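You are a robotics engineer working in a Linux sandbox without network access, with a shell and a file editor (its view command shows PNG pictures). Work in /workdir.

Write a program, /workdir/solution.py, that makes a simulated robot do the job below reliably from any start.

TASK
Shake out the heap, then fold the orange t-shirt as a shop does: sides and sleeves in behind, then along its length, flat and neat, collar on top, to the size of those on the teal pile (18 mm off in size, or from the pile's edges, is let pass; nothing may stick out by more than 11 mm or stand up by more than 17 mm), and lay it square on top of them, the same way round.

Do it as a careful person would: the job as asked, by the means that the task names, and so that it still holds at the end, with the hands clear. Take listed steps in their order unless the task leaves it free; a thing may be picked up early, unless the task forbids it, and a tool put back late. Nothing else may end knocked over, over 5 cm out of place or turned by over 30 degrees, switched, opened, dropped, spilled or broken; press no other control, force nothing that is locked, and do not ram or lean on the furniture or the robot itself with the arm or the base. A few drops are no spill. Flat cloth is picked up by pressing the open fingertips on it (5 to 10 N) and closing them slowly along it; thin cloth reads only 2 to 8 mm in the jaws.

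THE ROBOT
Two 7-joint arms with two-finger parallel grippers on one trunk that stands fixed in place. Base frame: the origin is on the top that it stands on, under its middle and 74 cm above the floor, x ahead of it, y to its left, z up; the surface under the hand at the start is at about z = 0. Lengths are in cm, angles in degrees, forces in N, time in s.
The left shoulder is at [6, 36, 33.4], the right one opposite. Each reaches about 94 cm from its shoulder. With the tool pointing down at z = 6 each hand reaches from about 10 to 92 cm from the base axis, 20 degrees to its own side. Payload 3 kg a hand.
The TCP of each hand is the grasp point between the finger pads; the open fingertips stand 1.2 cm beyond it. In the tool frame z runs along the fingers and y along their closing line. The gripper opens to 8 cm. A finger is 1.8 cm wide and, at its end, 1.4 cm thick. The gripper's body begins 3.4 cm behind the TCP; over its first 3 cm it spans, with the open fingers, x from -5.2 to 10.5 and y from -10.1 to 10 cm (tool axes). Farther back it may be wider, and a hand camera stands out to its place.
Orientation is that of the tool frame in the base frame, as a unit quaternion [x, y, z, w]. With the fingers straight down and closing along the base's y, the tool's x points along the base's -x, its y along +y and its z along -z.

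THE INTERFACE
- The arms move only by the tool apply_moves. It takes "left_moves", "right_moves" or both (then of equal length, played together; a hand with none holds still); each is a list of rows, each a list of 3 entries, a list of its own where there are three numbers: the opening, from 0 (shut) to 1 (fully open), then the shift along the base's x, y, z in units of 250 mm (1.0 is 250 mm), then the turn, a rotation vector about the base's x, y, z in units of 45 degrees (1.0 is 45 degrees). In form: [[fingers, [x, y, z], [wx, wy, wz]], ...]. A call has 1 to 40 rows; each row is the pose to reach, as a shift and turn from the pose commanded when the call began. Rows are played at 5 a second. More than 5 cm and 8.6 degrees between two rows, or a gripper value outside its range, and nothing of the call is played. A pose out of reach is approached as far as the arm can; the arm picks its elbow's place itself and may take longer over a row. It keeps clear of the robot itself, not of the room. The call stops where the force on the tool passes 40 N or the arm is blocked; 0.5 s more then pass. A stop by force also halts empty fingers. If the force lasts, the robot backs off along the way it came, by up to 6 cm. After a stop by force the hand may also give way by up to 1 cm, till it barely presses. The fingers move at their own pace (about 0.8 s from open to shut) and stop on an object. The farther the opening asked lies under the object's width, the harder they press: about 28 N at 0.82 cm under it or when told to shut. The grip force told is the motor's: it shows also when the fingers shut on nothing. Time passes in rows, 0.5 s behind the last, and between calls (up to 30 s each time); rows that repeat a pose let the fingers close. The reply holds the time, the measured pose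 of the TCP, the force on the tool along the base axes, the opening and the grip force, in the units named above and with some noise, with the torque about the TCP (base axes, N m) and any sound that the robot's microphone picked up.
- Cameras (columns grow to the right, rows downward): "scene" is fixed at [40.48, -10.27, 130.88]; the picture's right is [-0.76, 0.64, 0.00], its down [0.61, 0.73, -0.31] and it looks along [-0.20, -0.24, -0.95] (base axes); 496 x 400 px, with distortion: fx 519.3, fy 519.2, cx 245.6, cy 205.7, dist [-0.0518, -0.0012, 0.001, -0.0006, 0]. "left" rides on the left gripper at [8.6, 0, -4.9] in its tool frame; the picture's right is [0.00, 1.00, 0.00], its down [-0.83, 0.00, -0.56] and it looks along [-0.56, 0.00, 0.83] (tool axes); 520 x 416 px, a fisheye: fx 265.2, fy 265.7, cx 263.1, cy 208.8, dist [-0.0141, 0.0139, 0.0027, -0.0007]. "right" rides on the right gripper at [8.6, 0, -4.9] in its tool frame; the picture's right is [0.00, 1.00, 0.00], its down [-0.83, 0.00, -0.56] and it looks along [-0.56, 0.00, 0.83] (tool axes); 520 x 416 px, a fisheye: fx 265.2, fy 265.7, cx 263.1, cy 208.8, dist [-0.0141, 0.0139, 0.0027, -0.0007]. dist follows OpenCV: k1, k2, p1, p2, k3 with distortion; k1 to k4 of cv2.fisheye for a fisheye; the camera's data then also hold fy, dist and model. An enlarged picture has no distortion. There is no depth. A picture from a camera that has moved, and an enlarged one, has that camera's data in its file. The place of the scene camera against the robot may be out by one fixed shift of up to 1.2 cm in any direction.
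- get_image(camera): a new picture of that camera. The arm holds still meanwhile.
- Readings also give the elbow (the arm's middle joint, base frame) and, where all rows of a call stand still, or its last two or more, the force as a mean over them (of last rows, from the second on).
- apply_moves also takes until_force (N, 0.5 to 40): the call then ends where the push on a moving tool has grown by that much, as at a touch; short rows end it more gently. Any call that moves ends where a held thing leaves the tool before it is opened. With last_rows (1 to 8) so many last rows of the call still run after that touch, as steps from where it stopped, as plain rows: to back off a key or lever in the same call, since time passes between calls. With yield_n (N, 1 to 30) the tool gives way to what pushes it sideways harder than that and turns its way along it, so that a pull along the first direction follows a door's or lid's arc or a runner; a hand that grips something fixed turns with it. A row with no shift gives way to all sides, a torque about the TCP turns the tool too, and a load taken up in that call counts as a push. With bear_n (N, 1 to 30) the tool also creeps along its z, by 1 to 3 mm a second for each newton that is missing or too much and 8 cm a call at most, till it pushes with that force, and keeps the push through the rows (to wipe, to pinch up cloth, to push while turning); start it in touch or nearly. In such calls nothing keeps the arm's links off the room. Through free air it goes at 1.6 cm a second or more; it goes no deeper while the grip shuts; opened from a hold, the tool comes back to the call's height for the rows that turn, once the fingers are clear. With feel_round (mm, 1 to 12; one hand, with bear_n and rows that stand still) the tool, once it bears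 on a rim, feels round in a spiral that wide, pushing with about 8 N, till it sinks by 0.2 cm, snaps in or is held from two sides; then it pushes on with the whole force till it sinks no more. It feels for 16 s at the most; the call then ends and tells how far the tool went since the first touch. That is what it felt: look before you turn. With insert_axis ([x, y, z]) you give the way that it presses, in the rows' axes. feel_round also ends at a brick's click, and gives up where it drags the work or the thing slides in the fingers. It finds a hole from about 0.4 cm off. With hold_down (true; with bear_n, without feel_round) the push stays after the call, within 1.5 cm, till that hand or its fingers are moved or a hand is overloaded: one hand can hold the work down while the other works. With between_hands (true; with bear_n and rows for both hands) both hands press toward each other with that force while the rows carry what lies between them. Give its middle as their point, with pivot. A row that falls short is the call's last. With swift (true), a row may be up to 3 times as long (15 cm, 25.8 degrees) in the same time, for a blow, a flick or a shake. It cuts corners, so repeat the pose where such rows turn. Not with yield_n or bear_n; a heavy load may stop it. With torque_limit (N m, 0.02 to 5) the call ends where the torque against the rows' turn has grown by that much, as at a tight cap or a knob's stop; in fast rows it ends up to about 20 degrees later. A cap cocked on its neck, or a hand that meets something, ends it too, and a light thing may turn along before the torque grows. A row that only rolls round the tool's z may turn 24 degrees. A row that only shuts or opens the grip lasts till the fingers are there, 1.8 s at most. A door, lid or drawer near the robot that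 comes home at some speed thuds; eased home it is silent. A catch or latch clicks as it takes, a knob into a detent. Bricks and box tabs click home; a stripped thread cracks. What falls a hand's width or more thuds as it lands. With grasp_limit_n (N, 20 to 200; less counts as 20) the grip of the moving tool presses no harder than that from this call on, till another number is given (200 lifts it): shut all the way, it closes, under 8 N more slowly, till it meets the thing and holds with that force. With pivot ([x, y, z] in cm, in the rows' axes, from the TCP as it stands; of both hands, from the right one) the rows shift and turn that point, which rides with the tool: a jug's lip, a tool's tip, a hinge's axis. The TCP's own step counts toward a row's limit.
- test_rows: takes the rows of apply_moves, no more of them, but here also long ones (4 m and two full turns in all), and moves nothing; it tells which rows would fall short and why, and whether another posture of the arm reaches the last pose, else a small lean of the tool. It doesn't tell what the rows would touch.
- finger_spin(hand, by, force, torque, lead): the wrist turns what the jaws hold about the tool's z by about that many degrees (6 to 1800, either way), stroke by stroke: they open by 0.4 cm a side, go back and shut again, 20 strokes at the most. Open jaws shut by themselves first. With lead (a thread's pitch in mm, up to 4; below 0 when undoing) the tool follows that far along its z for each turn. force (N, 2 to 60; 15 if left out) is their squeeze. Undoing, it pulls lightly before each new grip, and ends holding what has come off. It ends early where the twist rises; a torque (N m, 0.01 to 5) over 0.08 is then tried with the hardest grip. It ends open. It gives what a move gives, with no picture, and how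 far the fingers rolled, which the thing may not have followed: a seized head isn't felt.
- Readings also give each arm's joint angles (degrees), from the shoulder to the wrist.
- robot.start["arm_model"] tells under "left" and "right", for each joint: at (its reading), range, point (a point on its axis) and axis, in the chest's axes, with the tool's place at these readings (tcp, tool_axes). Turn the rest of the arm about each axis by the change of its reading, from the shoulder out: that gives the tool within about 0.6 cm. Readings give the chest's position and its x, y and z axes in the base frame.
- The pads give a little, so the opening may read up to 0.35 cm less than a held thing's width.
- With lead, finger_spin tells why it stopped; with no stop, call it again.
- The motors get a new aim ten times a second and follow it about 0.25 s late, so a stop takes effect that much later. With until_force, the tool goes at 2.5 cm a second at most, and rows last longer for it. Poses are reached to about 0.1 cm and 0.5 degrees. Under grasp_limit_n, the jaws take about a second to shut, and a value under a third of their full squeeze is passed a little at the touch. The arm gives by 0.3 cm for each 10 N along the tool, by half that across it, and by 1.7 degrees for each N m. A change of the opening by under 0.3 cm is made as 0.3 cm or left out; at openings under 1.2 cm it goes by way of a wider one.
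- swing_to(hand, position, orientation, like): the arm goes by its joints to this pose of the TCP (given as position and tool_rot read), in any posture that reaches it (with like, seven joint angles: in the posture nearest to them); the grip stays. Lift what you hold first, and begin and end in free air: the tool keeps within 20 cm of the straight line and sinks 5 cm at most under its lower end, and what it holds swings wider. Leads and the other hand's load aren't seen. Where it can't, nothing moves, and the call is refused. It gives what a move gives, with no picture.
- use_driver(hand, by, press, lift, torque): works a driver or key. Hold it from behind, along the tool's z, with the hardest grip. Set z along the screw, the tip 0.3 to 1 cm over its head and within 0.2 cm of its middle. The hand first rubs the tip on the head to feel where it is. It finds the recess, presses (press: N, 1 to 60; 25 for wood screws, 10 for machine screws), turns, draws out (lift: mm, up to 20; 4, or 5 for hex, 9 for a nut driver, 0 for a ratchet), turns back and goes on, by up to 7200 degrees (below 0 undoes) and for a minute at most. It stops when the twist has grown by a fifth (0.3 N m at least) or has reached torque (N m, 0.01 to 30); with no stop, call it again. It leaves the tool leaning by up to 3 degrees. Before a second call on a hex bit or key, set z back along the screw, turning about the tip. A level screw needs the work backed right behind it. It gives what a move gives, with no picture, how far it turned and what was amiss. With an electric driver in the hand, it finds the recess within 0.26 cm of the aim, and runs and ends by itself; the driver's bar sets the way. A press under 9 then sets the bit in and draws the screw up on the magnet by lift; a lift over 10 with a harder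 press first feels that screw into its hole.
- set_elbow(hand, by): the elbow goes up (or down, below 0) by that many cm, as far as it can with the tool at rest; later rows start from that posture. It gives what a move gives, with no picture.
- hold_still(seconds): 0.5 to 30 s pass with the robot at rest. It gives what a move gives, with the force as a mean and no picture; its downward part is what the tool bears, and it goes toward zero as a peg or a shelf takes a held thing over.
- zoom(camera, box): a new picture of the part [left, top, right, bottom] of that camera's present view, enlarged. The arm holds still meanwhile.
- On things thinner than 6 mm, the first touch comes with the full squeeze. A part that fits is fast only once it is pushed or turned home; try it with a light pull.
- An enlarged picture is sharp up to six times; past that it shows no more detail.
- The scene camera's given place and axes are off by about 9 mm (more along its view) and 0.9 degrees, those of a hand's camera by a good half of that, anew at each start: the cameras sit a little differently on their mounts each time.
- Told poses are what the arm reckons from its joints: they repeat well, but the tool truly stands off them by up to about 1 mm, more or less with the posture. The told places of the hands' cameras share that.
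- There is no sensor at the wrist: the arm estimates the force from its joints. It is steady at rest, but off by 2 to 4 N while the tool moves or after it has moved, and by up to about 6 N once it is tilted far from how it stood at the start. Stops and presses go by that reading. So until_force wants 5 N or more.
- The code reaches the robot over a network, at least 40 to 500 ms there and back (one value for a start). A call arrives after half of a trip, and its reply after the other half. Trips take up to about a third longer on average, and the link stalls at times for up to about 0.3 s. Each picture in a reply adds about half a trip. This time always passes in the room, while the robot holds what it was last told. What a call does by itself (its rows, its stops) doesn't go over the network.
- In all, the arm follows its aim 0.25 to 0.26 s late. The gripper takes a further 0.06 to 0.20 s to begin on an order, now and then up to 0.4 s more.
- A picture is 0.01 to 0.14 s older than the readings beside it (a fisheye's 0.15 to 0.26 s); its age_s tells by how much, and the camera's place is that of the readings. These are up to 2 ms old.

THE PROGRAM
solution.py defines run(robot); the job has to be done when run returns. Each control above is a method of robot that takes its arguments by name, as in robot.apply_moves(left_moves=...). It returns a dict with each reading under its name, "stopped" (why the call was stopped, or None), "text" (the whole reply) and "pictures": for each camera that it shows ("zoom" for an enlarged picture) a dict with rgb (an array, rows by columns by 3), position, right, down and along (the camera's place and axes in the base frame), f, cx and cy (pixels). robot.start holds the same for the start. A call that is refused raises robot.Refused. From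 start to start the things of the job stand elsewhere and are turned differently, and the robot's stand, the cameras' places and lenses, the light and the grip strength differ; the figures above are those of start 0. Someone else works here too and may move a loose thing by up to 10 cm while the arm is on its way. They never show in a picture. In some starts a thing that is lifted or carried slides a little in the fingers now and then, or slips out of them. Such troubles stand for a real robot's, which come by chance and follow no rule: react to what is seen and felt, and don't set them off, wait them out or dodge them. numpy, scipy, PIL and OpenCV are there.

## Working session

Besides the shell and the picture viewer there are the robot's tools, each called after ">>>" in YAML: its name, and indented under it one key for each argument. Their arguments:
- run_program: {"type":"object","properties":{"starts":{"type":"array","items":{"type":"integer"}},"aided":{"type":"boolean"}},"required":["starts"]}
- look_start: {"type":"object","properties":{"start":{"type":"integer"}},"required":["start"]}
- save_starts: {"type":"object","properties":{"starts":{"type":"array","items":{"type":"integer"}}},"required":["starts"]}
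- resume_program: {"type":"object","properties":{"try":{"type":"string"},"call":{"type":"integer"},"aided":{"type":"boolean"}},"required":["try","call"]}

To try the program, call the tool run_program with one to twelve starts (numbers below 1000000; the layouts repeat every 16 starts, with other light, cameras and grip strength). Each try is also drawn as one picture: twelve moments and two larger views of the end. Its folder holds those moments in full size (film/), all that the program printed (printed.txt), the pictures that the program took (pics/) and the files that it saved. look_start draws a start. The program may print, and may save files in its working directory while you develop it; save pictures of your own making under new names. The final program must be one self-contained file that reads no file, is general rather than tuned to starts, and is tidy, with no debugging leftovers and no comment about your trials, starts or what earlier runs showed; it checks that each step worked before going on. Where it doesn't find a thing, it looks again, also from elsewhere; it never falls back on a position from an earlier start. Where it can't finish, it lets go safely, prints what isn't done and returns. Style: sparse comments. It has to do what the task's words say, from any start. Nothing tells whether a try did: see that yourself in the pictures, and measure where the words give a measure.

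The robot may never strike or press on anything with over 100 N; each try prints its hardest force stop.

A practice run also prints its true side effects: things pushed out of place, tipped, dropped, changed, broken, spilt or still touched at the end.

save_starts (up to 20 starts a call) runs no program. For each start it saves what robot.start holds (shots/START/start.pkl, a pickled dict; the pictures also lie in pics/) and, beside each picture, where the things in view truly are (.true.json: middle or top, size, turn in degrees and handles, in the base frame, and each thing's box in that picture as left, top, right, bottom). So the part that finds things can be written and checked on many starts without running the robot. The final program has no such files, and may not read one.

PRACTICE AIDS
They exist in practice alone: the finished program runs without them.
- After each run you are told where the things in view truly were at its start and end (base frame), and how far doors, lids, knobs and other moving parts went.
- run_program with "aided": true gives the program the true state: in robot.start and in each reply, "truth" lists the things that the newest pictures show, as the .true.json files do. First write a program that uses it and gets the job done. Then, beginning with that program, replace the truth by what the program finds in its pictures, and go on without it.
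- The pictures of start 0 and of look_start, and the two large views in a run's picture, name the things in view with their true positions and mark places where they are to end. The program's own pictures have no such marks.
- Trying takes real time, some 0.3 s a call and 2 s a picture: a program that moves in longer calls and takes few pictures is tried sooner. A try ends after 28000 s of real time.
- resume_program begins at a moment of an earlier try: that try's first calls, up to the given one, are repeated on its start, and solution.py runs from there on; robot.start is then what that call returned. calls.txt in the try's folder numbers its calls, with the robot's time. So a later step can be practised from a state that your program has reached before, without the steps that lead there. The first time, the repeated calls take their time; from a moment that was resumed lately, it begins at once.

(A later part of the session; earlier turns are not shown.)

View /workdir/pics/a.png

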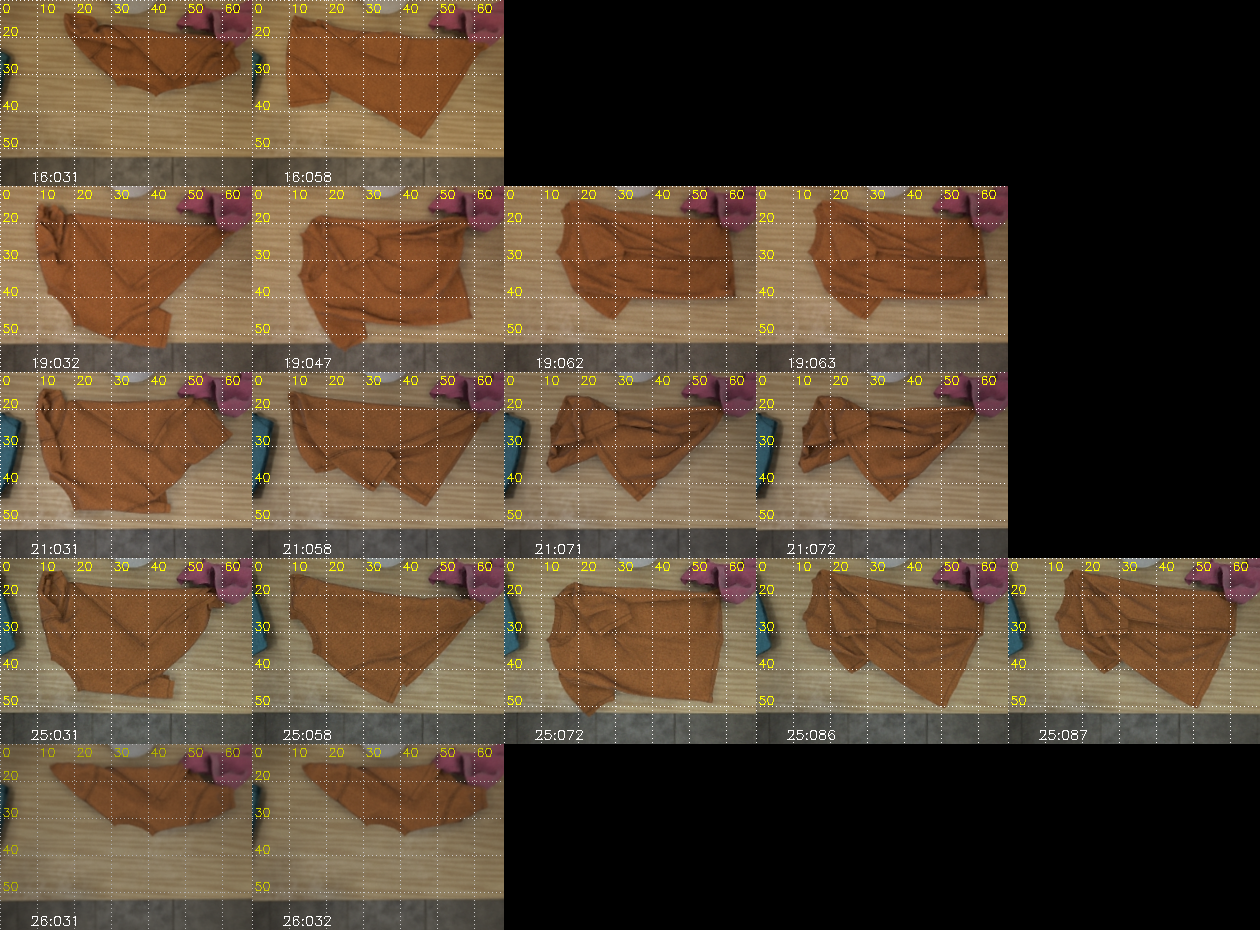

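```bash
cd /workdir; ls; ls dev runs | head -120; wc -l dev/*.py
```

```text
__pycache__
dev
pics
runs
shots
solution.py
start0
dev:
base.py
build.sh
common.py
dbg.py
dry.py
exp1.py
exp2.py
fake.py
fast.py
job.py
job_old.py
kin.py
looks.py
main.py
shape.py
sheet.py
show.sh
smoke.py
t1.py
t2.py
t3.py
t4.py
viz.py

runs:
002_start1
003_start0
004_start0
005_start0
006_start0
007_start15
007_start3
007_start6
007_start9
008_start0
008_start13
008_start15
008_start3
008_start6
008_start9
009_start0
009_start3
009_start6
009_start9
010_start6
011_start0
011_start1
011_start3
012_start0
012_start1
012_start3
013_start0
013_start1
013_start13
013_start3
013_start6
013_start9
014_start0
014_start1
014_start10
014_start11
014_start2
014_start3
014_start4
014_start5
014_start6
014_start7
014_start8
014_start9
015_start0
015_start1
015_start2
015_start3
015_start4
015_start5
016_start16
016_start17
016_start18
016_start19
016_start20
016_start21
016_start22
016_start23
016_start24
016_start25
016_start26
016_start27
  201 dev/base.py
   23 dev/common.py
   21 dev/dbg.py
   19 dev/dry.py
   66 dev/exp1.py
   17 dev/exp2.py
   27 dev/fake.py
   27 dev/fast.py
  449 dev/job.py
  299 dev/job_old.py
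   53 dev/kin.py
   15 dev/looks.py
   26 dev/main.py
  136 dev/shape.py
   14 dev/sheet.py
   15 dev/smoke.py
   15 dev/t1.py
   10 dev/t2.py
    8 dev/t3.py
   15 dev/t4.py
   33 dev/viz.py
 1489 total
```

```bash
cd /workdir; cat dev/base.py dev/shape.py
```

```text
import numpy as np
import cv2
from scipy import ndimage, optimize, stats
from scipy.spatial.transform import Rotation as Rot

HANDS = ("left", "right")
OTHER = {"left": "right", "right": "left"}
SIDE = {"left": 1, "right": -1}
SHOULDER = {"left": np.array([6.0, 36.0, 33.4]), "right": np.array([6.0, -36.0, 33.4])}
DOWN = Rot.from_quat([0, 1, 0, 0])
TIP = 1.24
WRIST_NEAR, WRIST_FAR = 25.0, 69.5
BOX = (-6.0, 66.0, -96.0, 80.0)
RES = 0.2


def unit(v):
    v = np.asarray(v, float)
    return v / max(np.linalg.norm(v), 1e-9)


def at(xy, z):
    return np.array([xy[0], xy[1], z], float)


def heading(v):
    return np.degrees(np.arctan2(v[1], v[0]))


def tool(yaw=0.0, lean=0.0, roll=0.0):
    """Fingers down, closing across `yaw`; lean swings them toward the camera's side, roll to the left."""
    return Rot.from_euler("ZXY", [yaw, roll, lean], degrees=True) * DOWN


def wrist_gap(hand, pos, rot):
    axis = rot.apply([0, 0, 1])
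    v = SHOULDER[hand] - (pos - 20.7 * axis)
    along = np.sum(v * axis, -1)
    return np.hypot(np.sqrt(np.maximum(np.sum(v * v, -1) - along**2, 0)) - 8.8, along)


def eased(hand, pos, rot):
    """The least lean toward or away from the shoulder that keeps the wrist in reach."""
    gap = wrist_gap(hand, pos, rot)
    if WRIST_NEAR <= gap <= WRIST_FAR:
        return rot
    out = pos - SHOULDER[hand]
    axis = unit([out[1], -out[0], 0]) * (1 if gap > WRIST_FAR else -1)
    turns = Rot.from_rotvec(np.arange(0, 80, 0.5)[:, None] * axis, degrees=True) * rot
    gaps = wrist_gap(hand, pos, turns)
    return turns[int(np.argmin(np.maximum(0, np.maximum(gaps - WRIST_FAR, WRIST_NEAR - gaps))))]


class Arms:
    def __init__(self, robot):
        self.robot = robot
        self.last = robot.start
        self.pos, self.rot, self.aim = {}, {}, {}
        self.sync()
        self.grip = {h: min(1.0, robot.start[h + "_opening"] / 8) * (robot.start[h + "_grip_force"] < 5) for h in HANDS}

    def sync(self, hands=HANDS):
        for h in hands:
            self.pos[h] = np.array(self.last[h + "_position"], float)
            self.rot[h] = Rot.from_quat(self.last[h + "_tool_rot"])
            t = self.rot[h] * DOWN.inv()
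            yaw, roll, lean = t.as_euler("ZXY", degrees=True)
            low = -150 if h == "left" else -60
            self.aim.setdefault(h, np.array([(yaw - low + 90) % 360 + low - 90, lean, roll]))

    def play(self, paths, **kw):
        n = max(len(p) for p in paths.values())
        paths = {h: list(p) + [p[-1]] * (n - len(p)) for h, p in paths.items()}
        for i in range(0, n, 40):
            args = {}
            for h, path in paths.items():
                args[h + "_moves"] = [[float(g), ((p - self.pos[h]) / 25).tolist(),
                                       ((r * self.rot[h].inv()).as_rotvec(degrees=True) / 45).tolist()]
                                      for p, r, g in path[i:i + 40]]
            self.last = self.robot.apply_moves(**args, **kw)
            for h, path in paths.items():
                p, r, g = path[i:i + 40][-1]
                self.pos[h], self.rot[h], self.grip[h] = np.array(p, float), r, g
            if self.last["stopped"] or "out of reach" in self.last["text"]:
                self.sync(paths)
                say(self.last, "SHORT", True)
                return False
        return True

    def plan(self, ways, step, turn):
        """ways: for each hand equally many (position, (yaw, lean), grip); None keeps a value."""
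        state = {h: (self.pos[h], self.aim[h], self.grip[h]) for h in ways}
        off = {h: (self.rot[h] * eased(h, self.pos[h], tool(*self.aim[h])).inv()).as_rotvec() for h in ways}
        rows = {h: [] for h in ways}
        for k in range(len(next(iter(ways.values())))):
            legs = {}
            for h in ways:
                new = (list(ways[h][k]) + [None] * 3)[:3]
                new = [a if b is None else np.array(b, float) for a, b in zip(state[h], new)]
                new[1] = np.r_[new[1], 0][:3]
                legs[h], state[h] = (state[h], new), new

            def pose(h, t):
                (p0, a0, _), (p1, a1, g) = legs[h]
                p = p0 + (p1 - p0) * t
                return p, Rot.from_rotvec(off[h] * (1 - t) * (k == 0)) * eased(h, p, tool(*(a0 + (a1 - a0) * t))), float(g)

            ts = np.linspace(0, 1, 33)
            cost = np.full(32, 1e-6)
            for h in ways:
                fine = [pose(h, t) for t in ts]
                cost = np.maximum(cost, [max(np.linalg.norm(b[0] - a[0]) / step, np.degrees((b[1] * a[1].inv()).magnitude()) / turn)
                                         for a, b in zip(fine, fine[1:])])
            total = np.r_[0, np.cumsum(cost)]
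            n = int(np.ceil(total[-1]))
            for t in np.interp(np.arange(1, n + 1) / n * total[-1], total, ts):
                for h in ways:
                    rows[h].append(pose(h, t))
        return rows, {h: state[h][1] for h in ways}

    def go(self, step=4.5, turn=7.5, **ways):
        rows, aim = self.plan(ways, step, turn)
        self.aim.update(aim)
        return self.play(rows, **({"swift": True} if step > 5 or turn > 8.6 else {}))

    def swing(self, hand, pos, aim, like):
        """Go to a pose in free air and arrive there in a given posture."""
        try:
            self.last = self.robot.swing_to(hand=hand, position=[float(v) for v in pos], orientation=tool(*aim).as_quat().tolist(), like=like)
        except self.robot.Refused:
            log("swing refused", hand)
            return self.go(**{hand: [(pos, aim)]})
        self.aim[hand] = np.r_[aim, 0][:3].astype(float)
        self.sync([hand])
        say(self.last, "swing", True)
        return not self.last["stopped"]

    def pinch(self, hands, force):
        paths = {h: [(self.pos[h], self.rot[h], self.grip[h] * k) for k in (1, 1, 0.5, 0)] for h in hands}
        if not self.play(paths, bear_n=force):
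            self.play({h: [(self.pos[h], self.rot[h], 0)] * 2 for h in hands})
        self.sync(hands)


def project(pic, pts):
    d = np.asarray(pts, float) - pic["position"]
    x, y, z = d @ pic["right"], d @ pic["down"], d @ pic["along"]
    k = pic.get("dist")
    if pic.get("model") == "fisheye":
        r = np.hypot(x, y) + 1e-9
        t = np.arctan2(r, z)
        s = t * (1 + k[0] * t**2 + k[1] * t**4 + k[2] * t**6 + k[3] * t**8) / r
        u, v, bad = x * s, y * s, t > 1.05
    else:
        bad = z < 1e-3
        z = np.where(bad, 1, z)
        u, v = x / z, y / z
    return np.where(bad[..., None], -1e4, np.stack([pic["f"] * u + pic["cx"], pic.get("fy", pic["f"]) * v + pic["cy"]], -1))


def plane(box, res, z=0.0):
    X, Y = np.meshgrid(np.arange(box[0], box[1], res), np.arange(box[2], box[3], res), indexing="ij")
    return np.stack([X, Y, np.full_like(X, z)], -1)


def sample(pic, image, pts):
    uv = project(pic, pts).astype(np.float32)
    return cv2.remap(image, uv[..., 0], uv[..., 1], cv2.INTER_LINEAR)


def ortho(pic, box, res, z=0.0):
    return sample(pic, pic["rgb"], plane(box, res, z))


def hues(pic):
    log = np.log(cv2.GaussianBlur(pic["rgb"].astype(np.float32), (0, 0), 0.8) + 3)
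    return np.dstack([log[..., 0] - log[..., 1], log[..., 1] - log[..., 2], log[..., 0]])


def wood_hue(pic):
    h = sample(pic, hues(pic), plane((-5, 50, -85, 70), 0.5)).reshape(-1, 3)
    h = h[(h[:, 2] > 3.5) & (h[:, 1] > 0.12) & (h[:, 0] > -0.1)]
    h = h[h[:, 0] < np.percentile(h[:, 0], 25) + 0.1]
    return np.median(h[:, :2], 0)


def orange(pic, wood):
    h = hues(pic)
    return np.where((h[..., 1] > wood[1] - 0.08) & (h[..., 2] > 2.3), h[..., 0] - wood[0], 0).astype(np.float32)


def biggest(mask):
    lab, n = ndimage.label(mask)
    return lab == 1 + np.argmax(np.bincount(lab.ravel())[1:]) if n else mask


def zoom_on(robot, hand, pic, xy, half, z=0.5):
    uv = project(pic, np.array([[xy[0] + a, xy[1] + b, z] for a in (-half, half) for b in (-half, half)]))
    h, w = pic["rgb"].shape[:2]
    lo, hi = np.maximum(uv.min(0), 0), np.minimum(uv.max(0), [w - 1, h - 1])
    return robot.zoom(camera=hand, box=[int(v) for v in (*lo, *hi)])["pictures"]["zoom"]


# ---------------------------------------------------------------- the shirt's cut
# u runs across the shirt from its middle, v down it from the line of the neck points.
HALF_CUT = np.array([[0, 1.3], [3, 1.0], [5.65, 0], [6.8, 1.0], [16, 4.5], [27.3, 11.5], [21.5, 21], [17.4, 19.6], [16.6, 47.4], [0, 47.4]])
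CUT = np.vstack([HALF_CUT, HALF_CUT[-2:0:-1] * [-1, 1]])
LENGTH = 47.4
SLEEVE, HEM = HALF_CUT[5], HALF_CUT[8]


def cut_distance():
    grid = np.zeros((1400, 1400), np.uint8)
    cv2.fillPoly(grid, [np.round((CUT[:, ::-1] + [45, 70]) * 10).astype(np.int32)], 1)
    return ((ndimage.distance_transform_edt(1 - grid) - ndimage.distance_transform_edt(grid)) / 10).astype(np.float32)


CUT_DISTANCE = cut_distance()


def across(v):
    return np.array([-v[1], v[0]])


def toward(angle):
    return np.array([np.cos(np.radians(angle)), np.sin(np.radians(angle))])


class Lie:
    """The cut laid on the table, perhaps with one straight fold; the part with the neck stays in place."""

    def __init__(self, q):
        self.q = np.array(q, float)
        self.down = toward(q[2])
        self.side = across(self.down)
        self.axes = np.array([self.side * q[3], self.down * q[3] + self.side * q[4]])
        self.origin = self.q[:2] - np.array([0, LENGTH / 2]) @ self.axes
        self.fold = (toward(q[5]), q[6] + toward(q[5]) @ self.q[:2]) if len(q) > 5 else None
        self.miss = 1.0

    def depth(self, xy):
        return xy @ self.fold[0] - self.fold[1] if self.fold else np.full(np.shape(xy)[:-1], 99.0)

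    def mirror(self, xy):
        return xy - 2 * self.depth(xy)[..., None] * self.fold[0]

    def unfolded(self, uv):
        return self.origin + np.asarray(uv, float) @ self.axes

    def place(self, uv):
        xy = self.unfolded(uv)
        return np.where(self.depth(xy)[..., None] < 0, self.mirror(xy), xy) if self.fold else xy

    def cut(self, xy):
        return (np.asarray(xy, float) - self.origin) @ np.linalg.inv(self.axes)

    def layer(self, xy):
        return ndimage.map_coordinates(CUT_DISTANCE, ((self.cut(xy).reshape(-1, 2) + [70, 45]) * 10).T, order=1, mode="nearest")

    def outside(self, xy):
        if not self.fold:
            return self.layer(xy)
        return np.maximum(np.minimum(self.layer(xy), self.layer(self.mirror(xy))), -self.depth(xy))


def fit_lie(view, folded, within=True, guesses=()):
    """The lie whose outline best matches the shirt's; `miss` is the share of area that differs."""
    pts = view.xy[view.shirt]
    near = ndimage.distance_transform_edt(~view.shirt) * RES < 14
    known = (view.shirt | view.table) & near & within

    def cells(k):
        keep = known[::k, ::k]
        return view.xy[::k, ::k][keep], view.shirt[::k, ::k][keep].astype(float), (k * RES) ** 2

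    def errors(q, grid, soft):
        xy, seen, area = grid
        lie = Lie(q)
        e = (np.clip(0.5 - lie.outside(xy) / soft, 0, 1) - seen) * np.sqrt(area)
        return np.r_[e, (q[3] - 1) * 120, q[4] * 60]

    coarse, fine = cells(10), cells(3)
    mid = pts.mean(0)
    inner = plane((-28, 28, 0, LENGTH), 2.0)[..., :2].reshape(-1, 2)
    inner = inner[Lie([LENGTH / 2, 0, 0, 1, 0]).layer(inner[:, ::-1]) < 0]
    guesses = list(guesses)
    if guesses:
        pass
    elif not folded:
        guesses = [[*(mid + s), a, 1, 0] for a in range(0, 360, 15) for s in ([0, 0], [5, 0])]
    else:
        hull = cv2.approxPolyDP(cv2.convexHull(pts.astype(np.float32)), 1.5, True)[:, 0]
        edges = sorted(zip(hull, np.roll(hull, -1, 0)), key=lambda e: -np.linalg.norm(e[0] - e[1]))
        for a, b in edges[:3]:
            t = unit(b - a)
            n = across(t) * np.sign(across(t) @ (mid - a))
            for angle in range(0, 360, 12):
                for gap in range(-6, 22, 4):
                    q = np.array([*(a + n * gap), angle, 1, 0, heading(n), -gap])
                    q[:2] += t * ((mid - Lie(q).place(inner).mean(0)) @ t)
                    if Lie(q).depth(Lie(q).origin) > -3:
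                        guesses.append(q)
    guesses.sort(key=lambda q: np.sum(errors(q, coarse, 4) ** 2))
    scale = np.array([1, 1, 3, 0.03, 0.03, 3, 1])[:len(guesses[0])]

    def refine(q, grid, soft):
        q = np.array(q, float)
        r = optimize.least_squares(lambda d: errors(q + (d - 1) * scale, grid, soft), np.ones(len(q)), diff_step=0.03, max_nfev=25)
        return r.cost, q + (r.x - 1) * scale

    _, q = min((refine(q, coarse, 4) for q in guesses[:12]), key=lambda r: r[0])
    lie = Lie(refine(q, fine, 1.2)[1])
    lie.miss = np.mean((lie.outside(fine[0]) < 0) != (fine[1] > 0)) / np.mean(fine[1])
    return lie


class View:
    """Pictures laid onto a level plane and sorted into shirt, pile, table and unknown."""

    def __init__(self, shots, z=0.4):
        P = plane(BOX, RES, z)
        self.xy = P[..., :2]
        best = np.full(P.shape[:2], np.inf)
        hue = np.zeros(P.shape, np.float32)
        for pic, wood in shots:
            h = sample(pic, hues(pic), P)
            far = np.linalg.norm(P - pic["position"], axis=2) ** 2 / pic["position"][2] / pic["f"]
            h[..., :2] -= wood
            use = (sample(pic, np.ones(pic["rgb"].shape[:2], np.float32), P) > 0.999) & (h[..., 2] > 2.3)
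            far = np.where((h[..., 1] < -0.13) & (h[..., 0] > -0.3), far * 100, far)
            use &= far < best
            hue[use], best[use] = h[use], far[use]
        seen = np.isfinite(best)
        warm = seen & (hue[..., 1] > -0.1)
        self.shirt = ndimage.binary_fill_holes(biggest(ndimage.binary_opening(warm & (hue[..., 0] > 0.15), iterations=2)))
        self.table = warm & (np.abs(hue[..., 0]) < 0.15) & ~self.shirt
        self.pile = ndimage.binary_fill_holes(biggest(ndimage.binary_opening(seen & (hue[..., 0] < -0.3), iterations=2)))
```

```bash
cd /workdir; cat dev/job.py; cat dev/main.py dev/dbg.py dev/dry.py dev/build.sh
```

```text
class Setback(Exception):
    pass


def wrapped(hand, xy, yaw):
    """The same yaw, counted from the middle of the wrist's range, and how far from that middle it is."""
    middle = heading(np.asarray(xy)[:2] - SHOULDER[hand][:2]) - 45 * SIDE[hand]
    off = (yaw - middle + 180) % 360 - 180
    return middle + off, abs(off)


def pinch_aim(hand, xy, yaw, lean=0):
    """The (yaw, lean) nearest to the wanted one with which the hand reaches xy, or None."""
    for change in (0, 180, 20, -20, 200, 160, 45, -45, 225, 135, 70, -70, 250, 110):
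        turned, off = wrapped(hand, xy, yaw + change)
        for a in sorted(range(-12, 31), key=lambda a: abs(a - lean)) if off < 152 else ():
            if WRIST_NEAR <= wrist_gap(hand, at(xy, 1.6), tool(turned, a)) <= WRIST_FAR:
                return turned, a


def snap(view, xy, margin, front):
    """The point nearest to xy that lies `margin` inside the shirt's outline and well on the table."""
    inside = ndimage.distance_transform_edt(~view.table) * RES
    pts = view.xy[view.shirt & (np.abs(inside - margin) < 0.15) & (view.xy[..., 0] < front - 2.8)]
    return pts[np.argmin(np.linalg.norm(pts - xy, axis=1))]


def edge_line(pts, down, sign, skip=(7, 3)):
    """A side edge as a point and a direction; sign picks the side."""
    v, u = pts @ down, pts @ across(down) * sign
    bins = np.arange(v.min() + skip[0], v.max() - skip[1], 1.0)
    far = np.array([u[np.abs(v - b) < 0.5].max() for b in bins])
    slope, offset = stats.siegelslopes(far, bins)
    point = down * bins.mean() + across(down) * sign * (offset + slope * bins.mean() + RES / 2)
    return point, unit(down + across(down) * sign * slope)


def ends(pts, point, down):
    """Where a line through the shirt enters and leaves it."""
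    v = ((pts - point) @ down)[np.abs((pts - point) @ across(down)) < 0.6]
    if not len(v):
        raise Setback("the shirt's outline is not as expected")
    return point + down * v.min(), point + down * v.max()


def peak(pts, near, direction, radius):
    """The farthest point in a direction among those near a place."""
    pts = pts[np.linalg.norm(pts - near, axis=1) < radius]
    if not len(pts):
        raise Setback("the shirt's outline is not as expected")
    return pts[pts @ direction > (pts @ direction).max() - 0.25].mean(0)


class Strip:
    """The shirt with both sides folded in, measured along its middle."""

    def __init__(self, view, down, skip=(6, 3)):
        self.pts = view.xy[view.shirt]
        self.edges = [edge_line(self.pts, down, s, skip) for s in (1, -1)]
        self.down = unit(self.edges[0][1] + self.edges[1][1])
        self.side = across(self.down)
        v = self.pts @ self.down
        self.top, self.bottom = v.min(), v.max()

    def edge(self, k, v):
        point, along = self.edges[k]
        return point + along * (v - point @ self.down) / (along @ self.down)

    def middle(self, v):
        return (self.edge(0, v) + self.edge(1, v)) / 2

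    def width(self, v):
        return (self.edge(0, v) - self.edge(1, v)) @ self.side

    def end(self, v, u, k):
        return ends(self.pts, self.middle(v) + u * self.side, self.down)[k]


LOOK = ([44, 33, 48], (0, 22), 1)
PARK = {"left": ([42, 52, 45], (-45, 0), 1), "right": ([38, -38, 38], (45, 0), 1)}
FACING = {"left": -90, "right": 90}
LEFTWARD = np.array([0, 1.0])


class Job:
    def __init__(self, robot):
        self.robot, self.arms, self.wood, self.pinched = robot, Arms(robot), {}, {}

    def go(self, step=4.5, turn=7.5, **ways):
        if not self.arms.go(step, turn, **ways):
            raise Setback(self.arms.last["stopped"] or "a place was out of reach")

    def picture(self, hand):
        reply = self.robot.get_image(camera=hand)
        truth(reply)
        pic = reply["pictures"][hand]
        if hand not in self.wood:
            self.wood[hand] = wood_hue(pic)
        return pic

    def view(self, *hands, z=0.4):
        self.shots = [(self.picture(h), self.wood[h]) for h in hands]
        return View(self.shots, z)

    def look(self, z=0.4):
        self.go(left=[LOOK, ()], right=[PARK["right"], ()])
        return self.view("left", z=z)

    def holds(self, hand):
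        return self.arms.grip[hand] == 0 and self.arms.last[hand + "_opening"] > 0.12

    def take(self, opening=0.5, top=0.4, above=12, force=7, **spots):
        """Pinch the cloth at each hand's (xy, aim)."""
        arms = self.arms
        if any(aim is None for _, aim in spots.values()):
            raise Setback("the cloth lies out of reach")
        for attempt in range(3):
            self.go(**{h: [(at(xy, top + above), aim, opening), (at(xy, top + 4),), (at(xy, top + 1.7),)] for h, (xy, aim) in spots.items()})
            arms.pinch(list(spots), force)
            say(arms.last, "pinch %.2f %d" % (opening, force))
            self.pinched.update({h: (xy, across(toward(aim[0])) * opening * 4) for h, (xy, aim) in spots.items()})
            spots = {h: s for h, s in spots.items() if not self.holds(h)}
            if not spots:
                return
            opening, above = min(1, opening + 0.15), 4
            self.go(**{h: [(arms.pos[h] + [0, 0, 3],), (None, None, opening)] for h in spots})
        raise Setback("the cloth would not come between the fingers")

    def lift(self, *hands, by=5):
        arms = self.arms
        self.go(**{h: [(arms.pos[h] + [0, 0, by],), ()] for h in hands})
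        arms.sync(hands)
        say(arms.last, "lifted")
        if not all(self.holds(h) for h in hands):
            raise Setback("the cloth slipped from the fingers")

    def span(self):
        """The length of cloth left between the two pinches."""
        (a, gather_a), (b, gather_b) = self.pinched["left"], self.pinched["right"]
        return np.linalg.norm(a - b) - abs(gather_a @ unit(a - b)) - abs(gather_b @ unit(a - b))

    def tighten(self, most):
        """Move the left hand outward until the cloth is taut; gives the distance between the hands."""
        arms = self.arms
        away = unit(arms.pos["left"] - arms.pos["right"])
        arms.play({"left": [(arms.pos["left"] + away * d, arms.rot["left"], 0) for d in np.linspace(0, most, int(most * 2) + 1)[1:]]}, until_force=6)
        span = np.linalg.norm(arms.pos["left"] - arms.pos["right"])
        say(arms.last, "taut %.1f" % span)
        if not all(self.holds(h) for h in HANDS):
            raise Setback("the cloth slipped from the fingers")
        return span

    def release(self, *hands, opening=0.35):
        arms = self.arms
        self.go(**{h: [(None, None, opening)] for h in hands})
        self.go(**{h: [(arms.pos[h] + [0, 0, 3],), (arms.pos[h] + [0, 0, 14],)] for h in hands})

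    def shake(self, *hands, depth=9):
        arms = self.arms
        if not arms.play({h: [(arms.pos[h] - [0, 0, depth * s], arms.rot[h], 0) for s in (1, 0, 1, 0, 0)] for h in hands}, swift=True):
            raise Setback("the shake was cut short")

    def survey(self):
        self.go(left=[LOOK, ()], right=[([36, -45, 35], (0, 20), 1), ()])
        view = self.view("left", "right")
        self.front = np.percentile([view.xy[column, j, 0].max() for j, column in enumerate(view.table.T) if column.any()], 50)
        self.pile_left = view.xy[view.pile][:, 1].max()
        log("front", self.front, "pile left", self.pile_left)
        return view

    def take_tip(self, view):
        pts = view.xy[view.shirt]
        d = unit([1, 0.55])
        xy = pts[np.argmax(pts @ d)] - 1.2 * d
        log("tip", xy)
        aim = pinch_aim("right", xy, heading(d), 10)
        self.go(right=[(at(xy + 3 * d, 16), aim)])
        self.take(right=(xy, aim))
        self.go(right=[(at(xy + [4, 0], 62), (45, 0))], left=[PARK["left"]])

    def hang_length(self, watcher):
        pic, pos = self.picture(watcher), self.arms.pos[OTHER[watcher]]
        side = at(across(unit((pos - pic["position"])[:2])), 0)
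        S, Z = np.meshgrid(np.arange(-25, 25, RES), np.arange(0, pos[2], RES))
        P = at(pos, 0) + S[..., None] * side + Z[..., None] * np.array([0, 0, 1])
        seen = biggest(ndimage.binary_opening(sample(pic, orange(pic, self.wood[watcher]), P) > 0.15, iterations=2))
        if not seen.any():
            raise Setback("nothing hangs from the hand")
        return pos[2] - Z[seen].min()

    def take_lowest(self):
        """Shake the shirt from the right hand, trail its lowest tip on the table and pinch that with the left."""
        self.go(right=[([38, 20, 66], (90, 0))], left=[([40, 66, 42], (-90, -38), 1)])
        self.shake("right")
        self.robot.hold_still(seconds=0.8)
        length = self.hang_length("left")
        log("length", length)
        self.go(right=[([38, 36, length + 3],), ([38, 6, max(length - 24, 12)],)])
        self.go(left=[([38, 40, 22], (-90, 0), 0.6), ()])
        view = self.view("left")
        pts = view.xy[view.shirt]
        tip = pts[pts[:, 1] > pts[:, 1].max() - 1].mean(0)
        xy = tip + 1.8 * unit(pts[np.linalg.norm(pts - tip, axis=1) < 5].mean(0) - tip)
        log("tail", tip, xy)
        self.take(0.55, left=(xy, pinch_aim("left", xy, -90)))
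        return length

    def lay_diagonal(self, length):
        span = min(length - 1, 51)
        yr = max(self.pile_left, 11)
        yl = yr + span
        self.go(left=[([40, 40, 40], (-90, 0)), ([40, yl - 7 * V["feel"], 45],), ()], right=[([40, 5, 40], (90, 0)), ([40, yr, 45],), ()])
        say(self.arms.last, "spread")
        if V["feel"]:
            yl = yr + self.tighten(12) - 1.5
            self.go(left=[([40, yl, 45],)])
        self.shake(*HANDS, depth=7)
        self.go(left=[([54, yl, 31],), ([26, yl, 4.5],), ([23, yl - 1.5, 3.2],)], right=[([52, yr, 31],), ([20, yr, 4.5],), ([16.5, yr + 1, 3.2], (90, 5))])
        say(self.arms.last, "diagonal")
        self.release(*HANDS, opening=0.7)

    def free_side(self, view, lie):
        """A shoulder and the hem corner of the same side that both lie bare and in reach."""
        for s in (1, -1):
            top, hem = lie.place([[s * 14, 5.8], [s * 15, 45.6]])
            log("side", s, top, hem, lie.layer(lie.mirror(top)))
            depths = lie.depth(lie.unfolded([[s * 14, 5.8], [s * 15, 45.6]]))
            if lie.layer(lie.mirror(top)) > 0 and depths[0] > 8 and depths[1] > -5 and hem[1] > top[1] + 12:
                return snap(view, top, 1.9, self.front), snap(view, hem + 2 * unit(hem - top), 1.5, self.front)

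    def spread(self):
        for attempt in range(2):
            self.lay_diagonal(self.take_lowest())
            view = self.look()
            lie = fit_lie(view, True)
            log("lie", lie.q, "miss", lie.miss)
            side = self.free_side(view, lie) if lie.miss < 0.15 else None
            if side:
                return lie, side
            xy = snap(view, min(lie.place([SLEEVE, SLEEVE * [-1, 1]]), key=lambda p: p[1]), 1.5, self.front)
            self.take(right=(xy, pinch_aim("right", xy, 90)))
            self.go(right=[([36, 15, 60], (90, 0))], left=[PARK["left"]])
        raise Setback("the shirt would not open")

    def lay_inward(self, aims, height, x_top, x_hem, y, shake):
        """Hang the shirt between both hands and trail it onto the table toward the robot."""
        span = self.span() + V["taut"]
        log("span", span)
        arms = self.arms

        def both(x, z, skew=0.0):
            return {"right": [x - skew / 2, y, z], "left": [x + skew / 2, y + np.sqrt(span**2 - skew**2), z]}

        def ways(*places):
            return {h: [(p[h], aims[h]) for p in places] for h in HANDS}

        self.lift(*HANDS)
        if V["feel"]:
            span -= 2
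        self.go(**ways(both(44, height - 8), both(49, height), both(49, height)))
        say(arms.last, "spread")
        if V["feel"]:
            span = self.tighten(7) - 1
            self.go(**ways(both(49, height)))
        self.shake(*HANDS, depth=shake)
        x, skew = (x_top + x_hem) / 2, x_hem - x_top
        self.go(step=3.5, **ways(both(x + height - 7, height - 1), both(x + height - 7, height - 1), both(x + 4, 4.5, skew), both(x, 2.8, skew)))
        say(arms.last, "laid", True)
        self.release(*HANDS)

    def collar_y(self):
        return max(self.pile_left + 5, 15)

    def lay_open(self, lie, top, hem):
        """Hold the shirt by one side and lay it out flat, collar to the right."""
        aims = {"right": pinch_aim("right", top, heading(lie.down) - 90), "left": pinch_aim("left", hem, -100)}
        log("open grips", top, hem, lie.cut(top), aims)
        self.take(right=(top, aims["right"]), left=(hem, aims["left"]))
        turn = (90 - heading(lie.down) + 180) % 360 - 180
        aims = {"right": (aims["right"][0] + turn, 0), "left": (np.clip(aims["left"][0] + 30, -90, 100), 0)}
        self.lay_inward(aims, 46, 20.5, 20.5, self.collar_y() + lie.cut(top)[1], 11)
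        view = self.look()
        within = (view.xy[..., 0] > 27) & (view.xy[..., 0] < self.front - 0.3)
        lie = fit_lie(view, False, within, [[x, view.xy[view.shirt][:, 1].mean(), a, 1, 0] for x in (29, 33, 37) for a in (80, 90)])
        log("open", lie.q, "miss", lie.miss)
        if lie.miss > 0.16:
            raise Setback("not flat")
        zoom_on(self.robot, "left", self.shots[0][0], lie.place([0, 3]), 10)
        return view, lie

    def flip(self, view, lie):
        """Lift the shirt by the far fold line and lay it face down with that side folded in."""
        pts = view.xy[view.shirt]
        neck = peak(pts, lie.place([-4.8, 0]), -lie.down, 4.5)
        corner = peak(pts, lie.place(HEM * [-1, 1]), lie.down - lie.side, 6)
        a, b = neck - (HALF_TOP - 5.65) * lie.side, corner + (HEM[0] - HALF_HEM) * lie.side
        log("neck", neck, lie.cut(neck), "corner", corner, lie.cut(corner))
        down = unit(b - a)
        top, hem = ends(pts, a, down)
        top, hem = top + 2.0 * down, hem - V["hem_in"] * down
        aims = {"right": pinch_aim("right", top, heading(down)), "left": pinch_aim("left", hem, heading(-down) + V["hem_yaw"])}
        log("flip grips", top, hem, aims)
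        self.take(V["opening"], force=V["force"], right=(top, aims["right"]), left=(hem, aims["left"]))
        aims = {h: (aims[h][0] + 83 - heading(down), 0) for h in HANDS}
        self.lay_inward(aims, 43, 15.5, 21, self.collar_y() + 4.5, 5)
        return self.look(0.6)

    def fold_outer(self, view):
        pts = view.xy[view.shirt]
        point, down = edge_line(pts, LEFTWARD, 1)
        out = -across(down)
        w = (self.front - 3.4 - point[0] + 13 * down[0]) / out[0]
        a, b = ends(pts, point + out * min(w, 34), down)
        sleeve = a + min(V["sleeve_in"], np.linalg.norm(b - a) / 2) * down
        hem = ends(pts, point + out * 23, down)[1] - 1.7 * down
        hem = ends(pts, hem, out)[1] - 1.2 * out
        hem = hem - out * max(0, hem[0] - self.front + 3.2)
        log("inner edge", point, heading(down), "sleeve", sleeve, (sleeve - point) @ out, "hem", hem, (hem - point) @ out)
        self.take(0.45, right=(sleeve, pinch_aim("right", sleeve, heading(down))), left=(hem, pinch_aim("left", hem, heading(-down))))

        def way(xy, width):
            flap = (xy - point) @ out - width
            height = max(1.4 * flap, V["lift"])
            return [(at(xy - 0.5 * flap * out, 1.6 + 0.8 * height),), (at(xy - 1.2 * flap * out, 1.6 + height),),
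                    (at(xy - 1.8 * flap * out, 1.6 + 0.55 * height),), (at(xy - 2 * flap * out, 3),)]

        self.go(step=2.5, right=way(sleeve, 2 * HALF_TOP), left=way(hem, 2 * HALF_HEM))
        say(self.arms.last, "outer")
        self.release(*HANDS)
        return self.look(0.9)

    def slide(self, **moves):
        """Press on the cloth with open fingers and slide it over the table; each hand has (from, to, aim)."""
        arms = self.arms
        self.go(**{h: [(at(a, 12), aim, 0.7), (at(a, 3),)] for h, (a, b, aim) in moves.items()})
        rows, _ = arms.plan({h: [(), (), (), (at(b, 3),), ()] for h, (a, b, aim) in moves.items()}, 1.5, 5)
        arms.play(rows, bear_n=5)
        arms.sync(moves)
        say(arms.last, "slid")
        self.go(**{h: [(arms.pos[h] + [0, 0, 12],)] for h in moves})

    def measure(self, view, tag):
        s = Strip(view, LEFTWARD)
        log(tag, "widths", s.width(s.top + 4), s.width(s.bottom - 2), "length", s.bottom - s.top, "heading", heading(s.down), "ends", s.middle(s.top), s.middle(s.bottom))
        return s

    def shift_strip(self, view):
        s = self.measure(view, "strip")
        y = self.pile_left + 4.5
        moves = {}
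        for h, v in (("right", 9), ("left", 40)):
            a = s.middle(s.top + v) - 6 * s.side
            moves[h] = (a, np.array([38 + 6, y + v]), pinch_aim(h, a, 0))
        self.slide(**moves)
        return self.look(0.9)

    def find_pile(self):
        self.go(left=[([38, -8, 42], (0, 25), 1), ()], right=[([30, -60, 40], (20, 0)), ()])
        view = self.view("left", z=3.6)
        pts = view.xy[view.pile].astype(np.float32)
        centre, size, angle = cv2.minAreaRect(pts)
        down = toward((angle + 45) % 90 - 45)
        zoom_on(self.robot, "left", self.shots[0][0], centre, 17, 4)
        log("pile", np.array(centre), np.array(size), heading(down) + 90)
        return np.array(centre), down

    def pair(self, half, *poses):
        """Ways for hands that face each other; a pose is (middle, height, heading from right to left hand, roll)."""
        return {h: [(at(xy + SIDE[h] * half * toward(yaw), z), (yaw - 90 - 90 * SIDE[h], -12, roll * (h == "right"))) for xy, z, yaw, roll in poses]
                for h in HANDS}

    def take_pair(self, inner, outer, top, opening):
        yaw = heading(outer - inner)
        y = (inner[1] + outer[1]) / 2
        self.arms.swing("left", [50, 33, 18], (-180, -12), [-81, 20, 84, 138, -23, 55, -159])
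        self.arms.swing("right", [34, 12, 20], (0, -12), [12, 15, 51, 128, -35, 42, 87])
        aims = {"left": (yaw - 180, -12), "right": (yaw, -12)}
        self.go(left=[(at(outer + [3, 0], 13), aims["left"])], right=[(at([inner[0], min(inner[1], max(inner[1] - 8, 12))], 12), aims["right"])])
        self.take(opening, top, 6, left=(outer, aims["left"]), right=(inner, aims["right"]))
        return (inner + outer) / 2, np.linalg.norm(outer - inner) / 2, yaw

    def fold_length(self, view):
        """Draw the shoulders toward the pile, then lay them over onto the hem."""
        s = self.measure(view, "shifted")
        v = s.top + 3
        u = s.width(v) / 2 - INSET
        v = np.mean([s.end(v, k * u, 0) @ s.down for k in (1, -1)]) + 1.0
        start, half, yaw = self.take_pair(s.middle(v) + u * s.side, s.middle(v) - u * s.side, 0.7, 0.55)
        self.lift(*HANDS, by=3)
        down = s.down

        def on_line(y):
            return start + down * (y - start[1]) / down[1]

        y_hem = max(self.pile_left + 27.5, 29)
        self.go(step=2.5, **self.pair(half, (on_line(start[1] - 2), 12, yaw, 0), *[(on_line(y_hem - 31), 21, yaw, 0)] * 3))
        pts = (view := self.view("right", z=0.6)).xy[view.shirt]
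        hem = np.array([ends(pts, start + k * half * s.side, down)[1] for k in (1, -1)])
        log("hem", hem)
        end = hem.mean(0) - V["short"] * down
        self.go(step=2, **self.pair(half, (end - 19 * down, 19.5, yaw, 0), (end - 8 * down, 11, yaw, 0), (end - 1.5 * down, 4.6, yaw, 0), (end, 3.6, yaw, 0)))
        say(self.arms.last, "folded", True)
        self.go(**{h: [(None, None, 0.35)] for h in HANDS})
        self.go(left=[(self.arms.pos["left"] + [0, 0, 5],), (self.arms.pos["left"] + [5, 0, 12],)],
                right=[(self.arms.pos["right"] + [0, 0, 5],), (self.arms.pos["right"] + [1, -14, 12],)])
        self.go(left=[([50, 40, 30], (-120, 0))], right=[([38, -10, 30], (20, 0))])
        return self.look(1.2)

    def lay_on_pile(self, start, half, first, centre, along):
        """Lift the folded shirt by its open end and lay it on the pile, fold first."""
        last = heading(along) + 90
        back = -across(toward(first))
        top, far = 4.1, centre + along * 12.2
        clear, over = start + back * 17 + [2, 0], far + along * V["beyond"]
        carry = [(start + back * 2, 9, first, 0), (start + back * 8 + [1, 0], 17, first, 0), (clear, 25, first + 8, 0), (clear, 30, first + 15, 0)]
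        carry += [(clear + (over - clear) * t, 30, first + 15 + (last - first - 15) * t, 0) for t in (0.25, 0.5, 0.75, 1, 1, 1, 1)]
        self.go(step=2.5, turn=6, **self.pair(half, *carry))
        say(self.arms.last, "over", True)
        end, roll = centre - along * (12.2 - V["inset"]), V["roll"]
        self.go(step=1.8, **self.pair(half, (over, top + 22.5, last, 0), (end + along * 8, top + 10, last, roll * 0.8), (end, top + V["drop"], last, roll)))
        say(self.arms.last, "stacked", True)

    def stack(self, view):
        s = Strip(view, LEFTWARD, (3, 3))
        log("bundle", s.width(s.top + 2), s.width(s.bottom - 2), s.bottom - s.top, heading(s.down))
        zoom_on(self.robot, "left", self.shots[0][0], s.middle((s.top + s.bottom) / 2), 16, 1)
        centre, along = self.find_pile()
        v = s.bottom - 3
        u = s.width(v) / 2 - INSET
        v = np.mean([s.end(v, k * u, 1) @ s.down for k in (1, -1)]) - V["bite"]
        grips = self.take_pair(s.middle(v) + u * s.side, s.middle(v) - u * s.side, 1.2, 0.7)
        self.lift(*HANDS, by=3)
        self.lay_on_pile(*grips, centre, along)
        self.leave_pile()
        self.go(left=[([38, -8, 42], (0, 25), 1), ()], right=[([30, -60, 40], (20, 0)), ()])
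        self.view("left", z=5)
        zoom_on(self.robot, "left", self.shots[0][0], centre, 17, 5)

    def leave_pile(self):
        arms = self.arms
        self.go(**{h: [(None, None, 0.4)] for h in HANDS})
        self.go(**{h: [(arms.pos[h] + [0, 0, 5],), (arms.pos[h] + [6, 2 * SIDE[h], 12],)] for h in HANDS})
        self.go(left=[([45, 20, 35], (-45, 0))], right=[([40, -45, 35], (45, 0))])


HALF_TOP, HALF_HEM, INSET = 10.5, 10.2, 2.3
V = dict(taut=0.8, hem_in=2.0, hem_yaw=0, opening=0.5, force=7, sleeve_in=2.5, lift=8, short=3.3, bite=1.5, beyond=1.0, inset=3.8, roll=15, feel=0, drop=4.2)

def run(robot):
    k = layout(robot)
    V["feel"] = int(k % 3 == 0)
    V["taut"] = (1.0, 2.0)[k % 2]
    if k // 2 % 2:
        V.update(hem_yaw=90, hem_in=1.0)
    V["sleeve_in"] = (2.5, 5)[k // 4 % 2]
    V["short"] = (3.3, 5)[k // 6]
    V["bite"] = (1.5, 2.5)[k // 6]
    log("V", V)
    job = Job(robot)
    try:
        job.take_tip(job.survey())
        lie, side = job.spread()
        view, lie = job.lay_open(lie, *side)
        view = job.flip(view, lie)
        view = job.fold_outer(view)
        view = job.shift_strip(view)
        view = job.fold_length(view)
        job.stack(view)
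    except Setback as e:
        print("setback", e)
        log("SETBACK", e)
        for h in HANDS:
            job.picture(h)

import pickle, time
T0 = time.time()
LOG = open("log.txt", "w")
def log(*a):
    print(*[np.round(x, 1).tolist() if isinstance(x, np.ndarray) else round(float(x), 2) if isinstance(x, (float, np.floating)) else x for x in a], file=LOG, flush=True)
def say(r, tag="", loud=False):
    extra = [l for l in r["text"].split("\n") if not l.startswith(("left_", "right_", "time_s", "chest", "left joints", "right joints"))]
    log(tag, "real %.0f sim %.1f" % (time.time() - T0, r["time_s"]), "L", np.array(r["left_position"]), r["left_opening"], np.array(r["left_force"]), "R", np.array(r["right_position"]), r["right_opening"], np.array(r["right_force"]), (r["stopped"] or "")[:70])
    if loud: log("    joints", r["left_joint angles"], r["right_joint angles"])
def truth(r, show=True):
    for t in r.get("truth", []) if not isinstance(r.get("truth"), dict) else r["truth"].get("things", []):
        if "orange" in t["name"]:
            c = np.array(t["own_corners"] + [t["neck"]])
            if show: log("   truth", c, "open", t["lies_open"], "top", t["top_z"])
            return t
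def variant(robot, n):
    return int(round(robot.start["left_position"][0] * 100)) % n
def layout(robot):
    xs = [(59.15,-0.55),(55.27,-9.09),(54.71,-3.2),(48.54,-0.15),(57.44,-8.75),(57.2,-1.37),(55.18,-2.21),(58.31,-9.5),(55.11,-10.98),(53.91,-4.26),(50.91,-7.19),(55.03,-10.11),(57.56,-7.01),(61.16,-4.0),(52.08,-0.86),(54.95,-10.65)]
    return int(np.argmin(np.linalg.norm(np.array(xs) - robot.start["left_position"][:2], axis=1)))

PILES = [((31,-14.9),82),((33.7,-15.7),91),((32.9,-14.5),70),((32.2,-14.9),121),((27.8,-6.1),111),((29.6,-9.3),78)]
def run(robot):
    J = Job(robot); A = J.arms
    k = layout(robot)
    V["roll"] = (15, 30, 42)[k % 3]
    for c, yaw in PILES[k // 3 % 2::2]:
        try:
            J.go(left=[LOOK], right=[PARK["right"]])
            J.go(left=[([38, -8, 42], (0, 25), 1), ()], right=[([30, -60, 40], (20, 0)), ()])
            J.take = lambda o, t, a, **spots: J.go(**{h: [(at(xy, 7), aim, 0), (at(xy, 3),)] for h, (xy, aim) in spots.items()})
            y = 33 if c[1] > -10 else 28
            grips = J.take_pair(np.array([29.7, y]), np.array([46.3, y]), 1.2, 0.7)
            J.lay_on_pile(*grips, np.array(c), toward(yaw - 90))
            J.leave_pile()
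            print(c, yaw, V["roll"], "ok")
        except Setback as e:
            print(c, yaw, V["roll"], "FAIL")
            A.go(left=[(A.pos["left"] + [5, 10, 5],), ([45, 20, 35], (-45, 0))], right=[(A.pos["right"] + [8, -3, 5],), ([40, -45, 35], (45, 0))])
#!/bin/bash
cd /workdir/dev; cat base.py shape.py dbg.py job.py ${1:-main.py} > ../solution.py; python -m pyflakes ../solution.py 2>/dev/null; python -m py_compile ../solution.py
```

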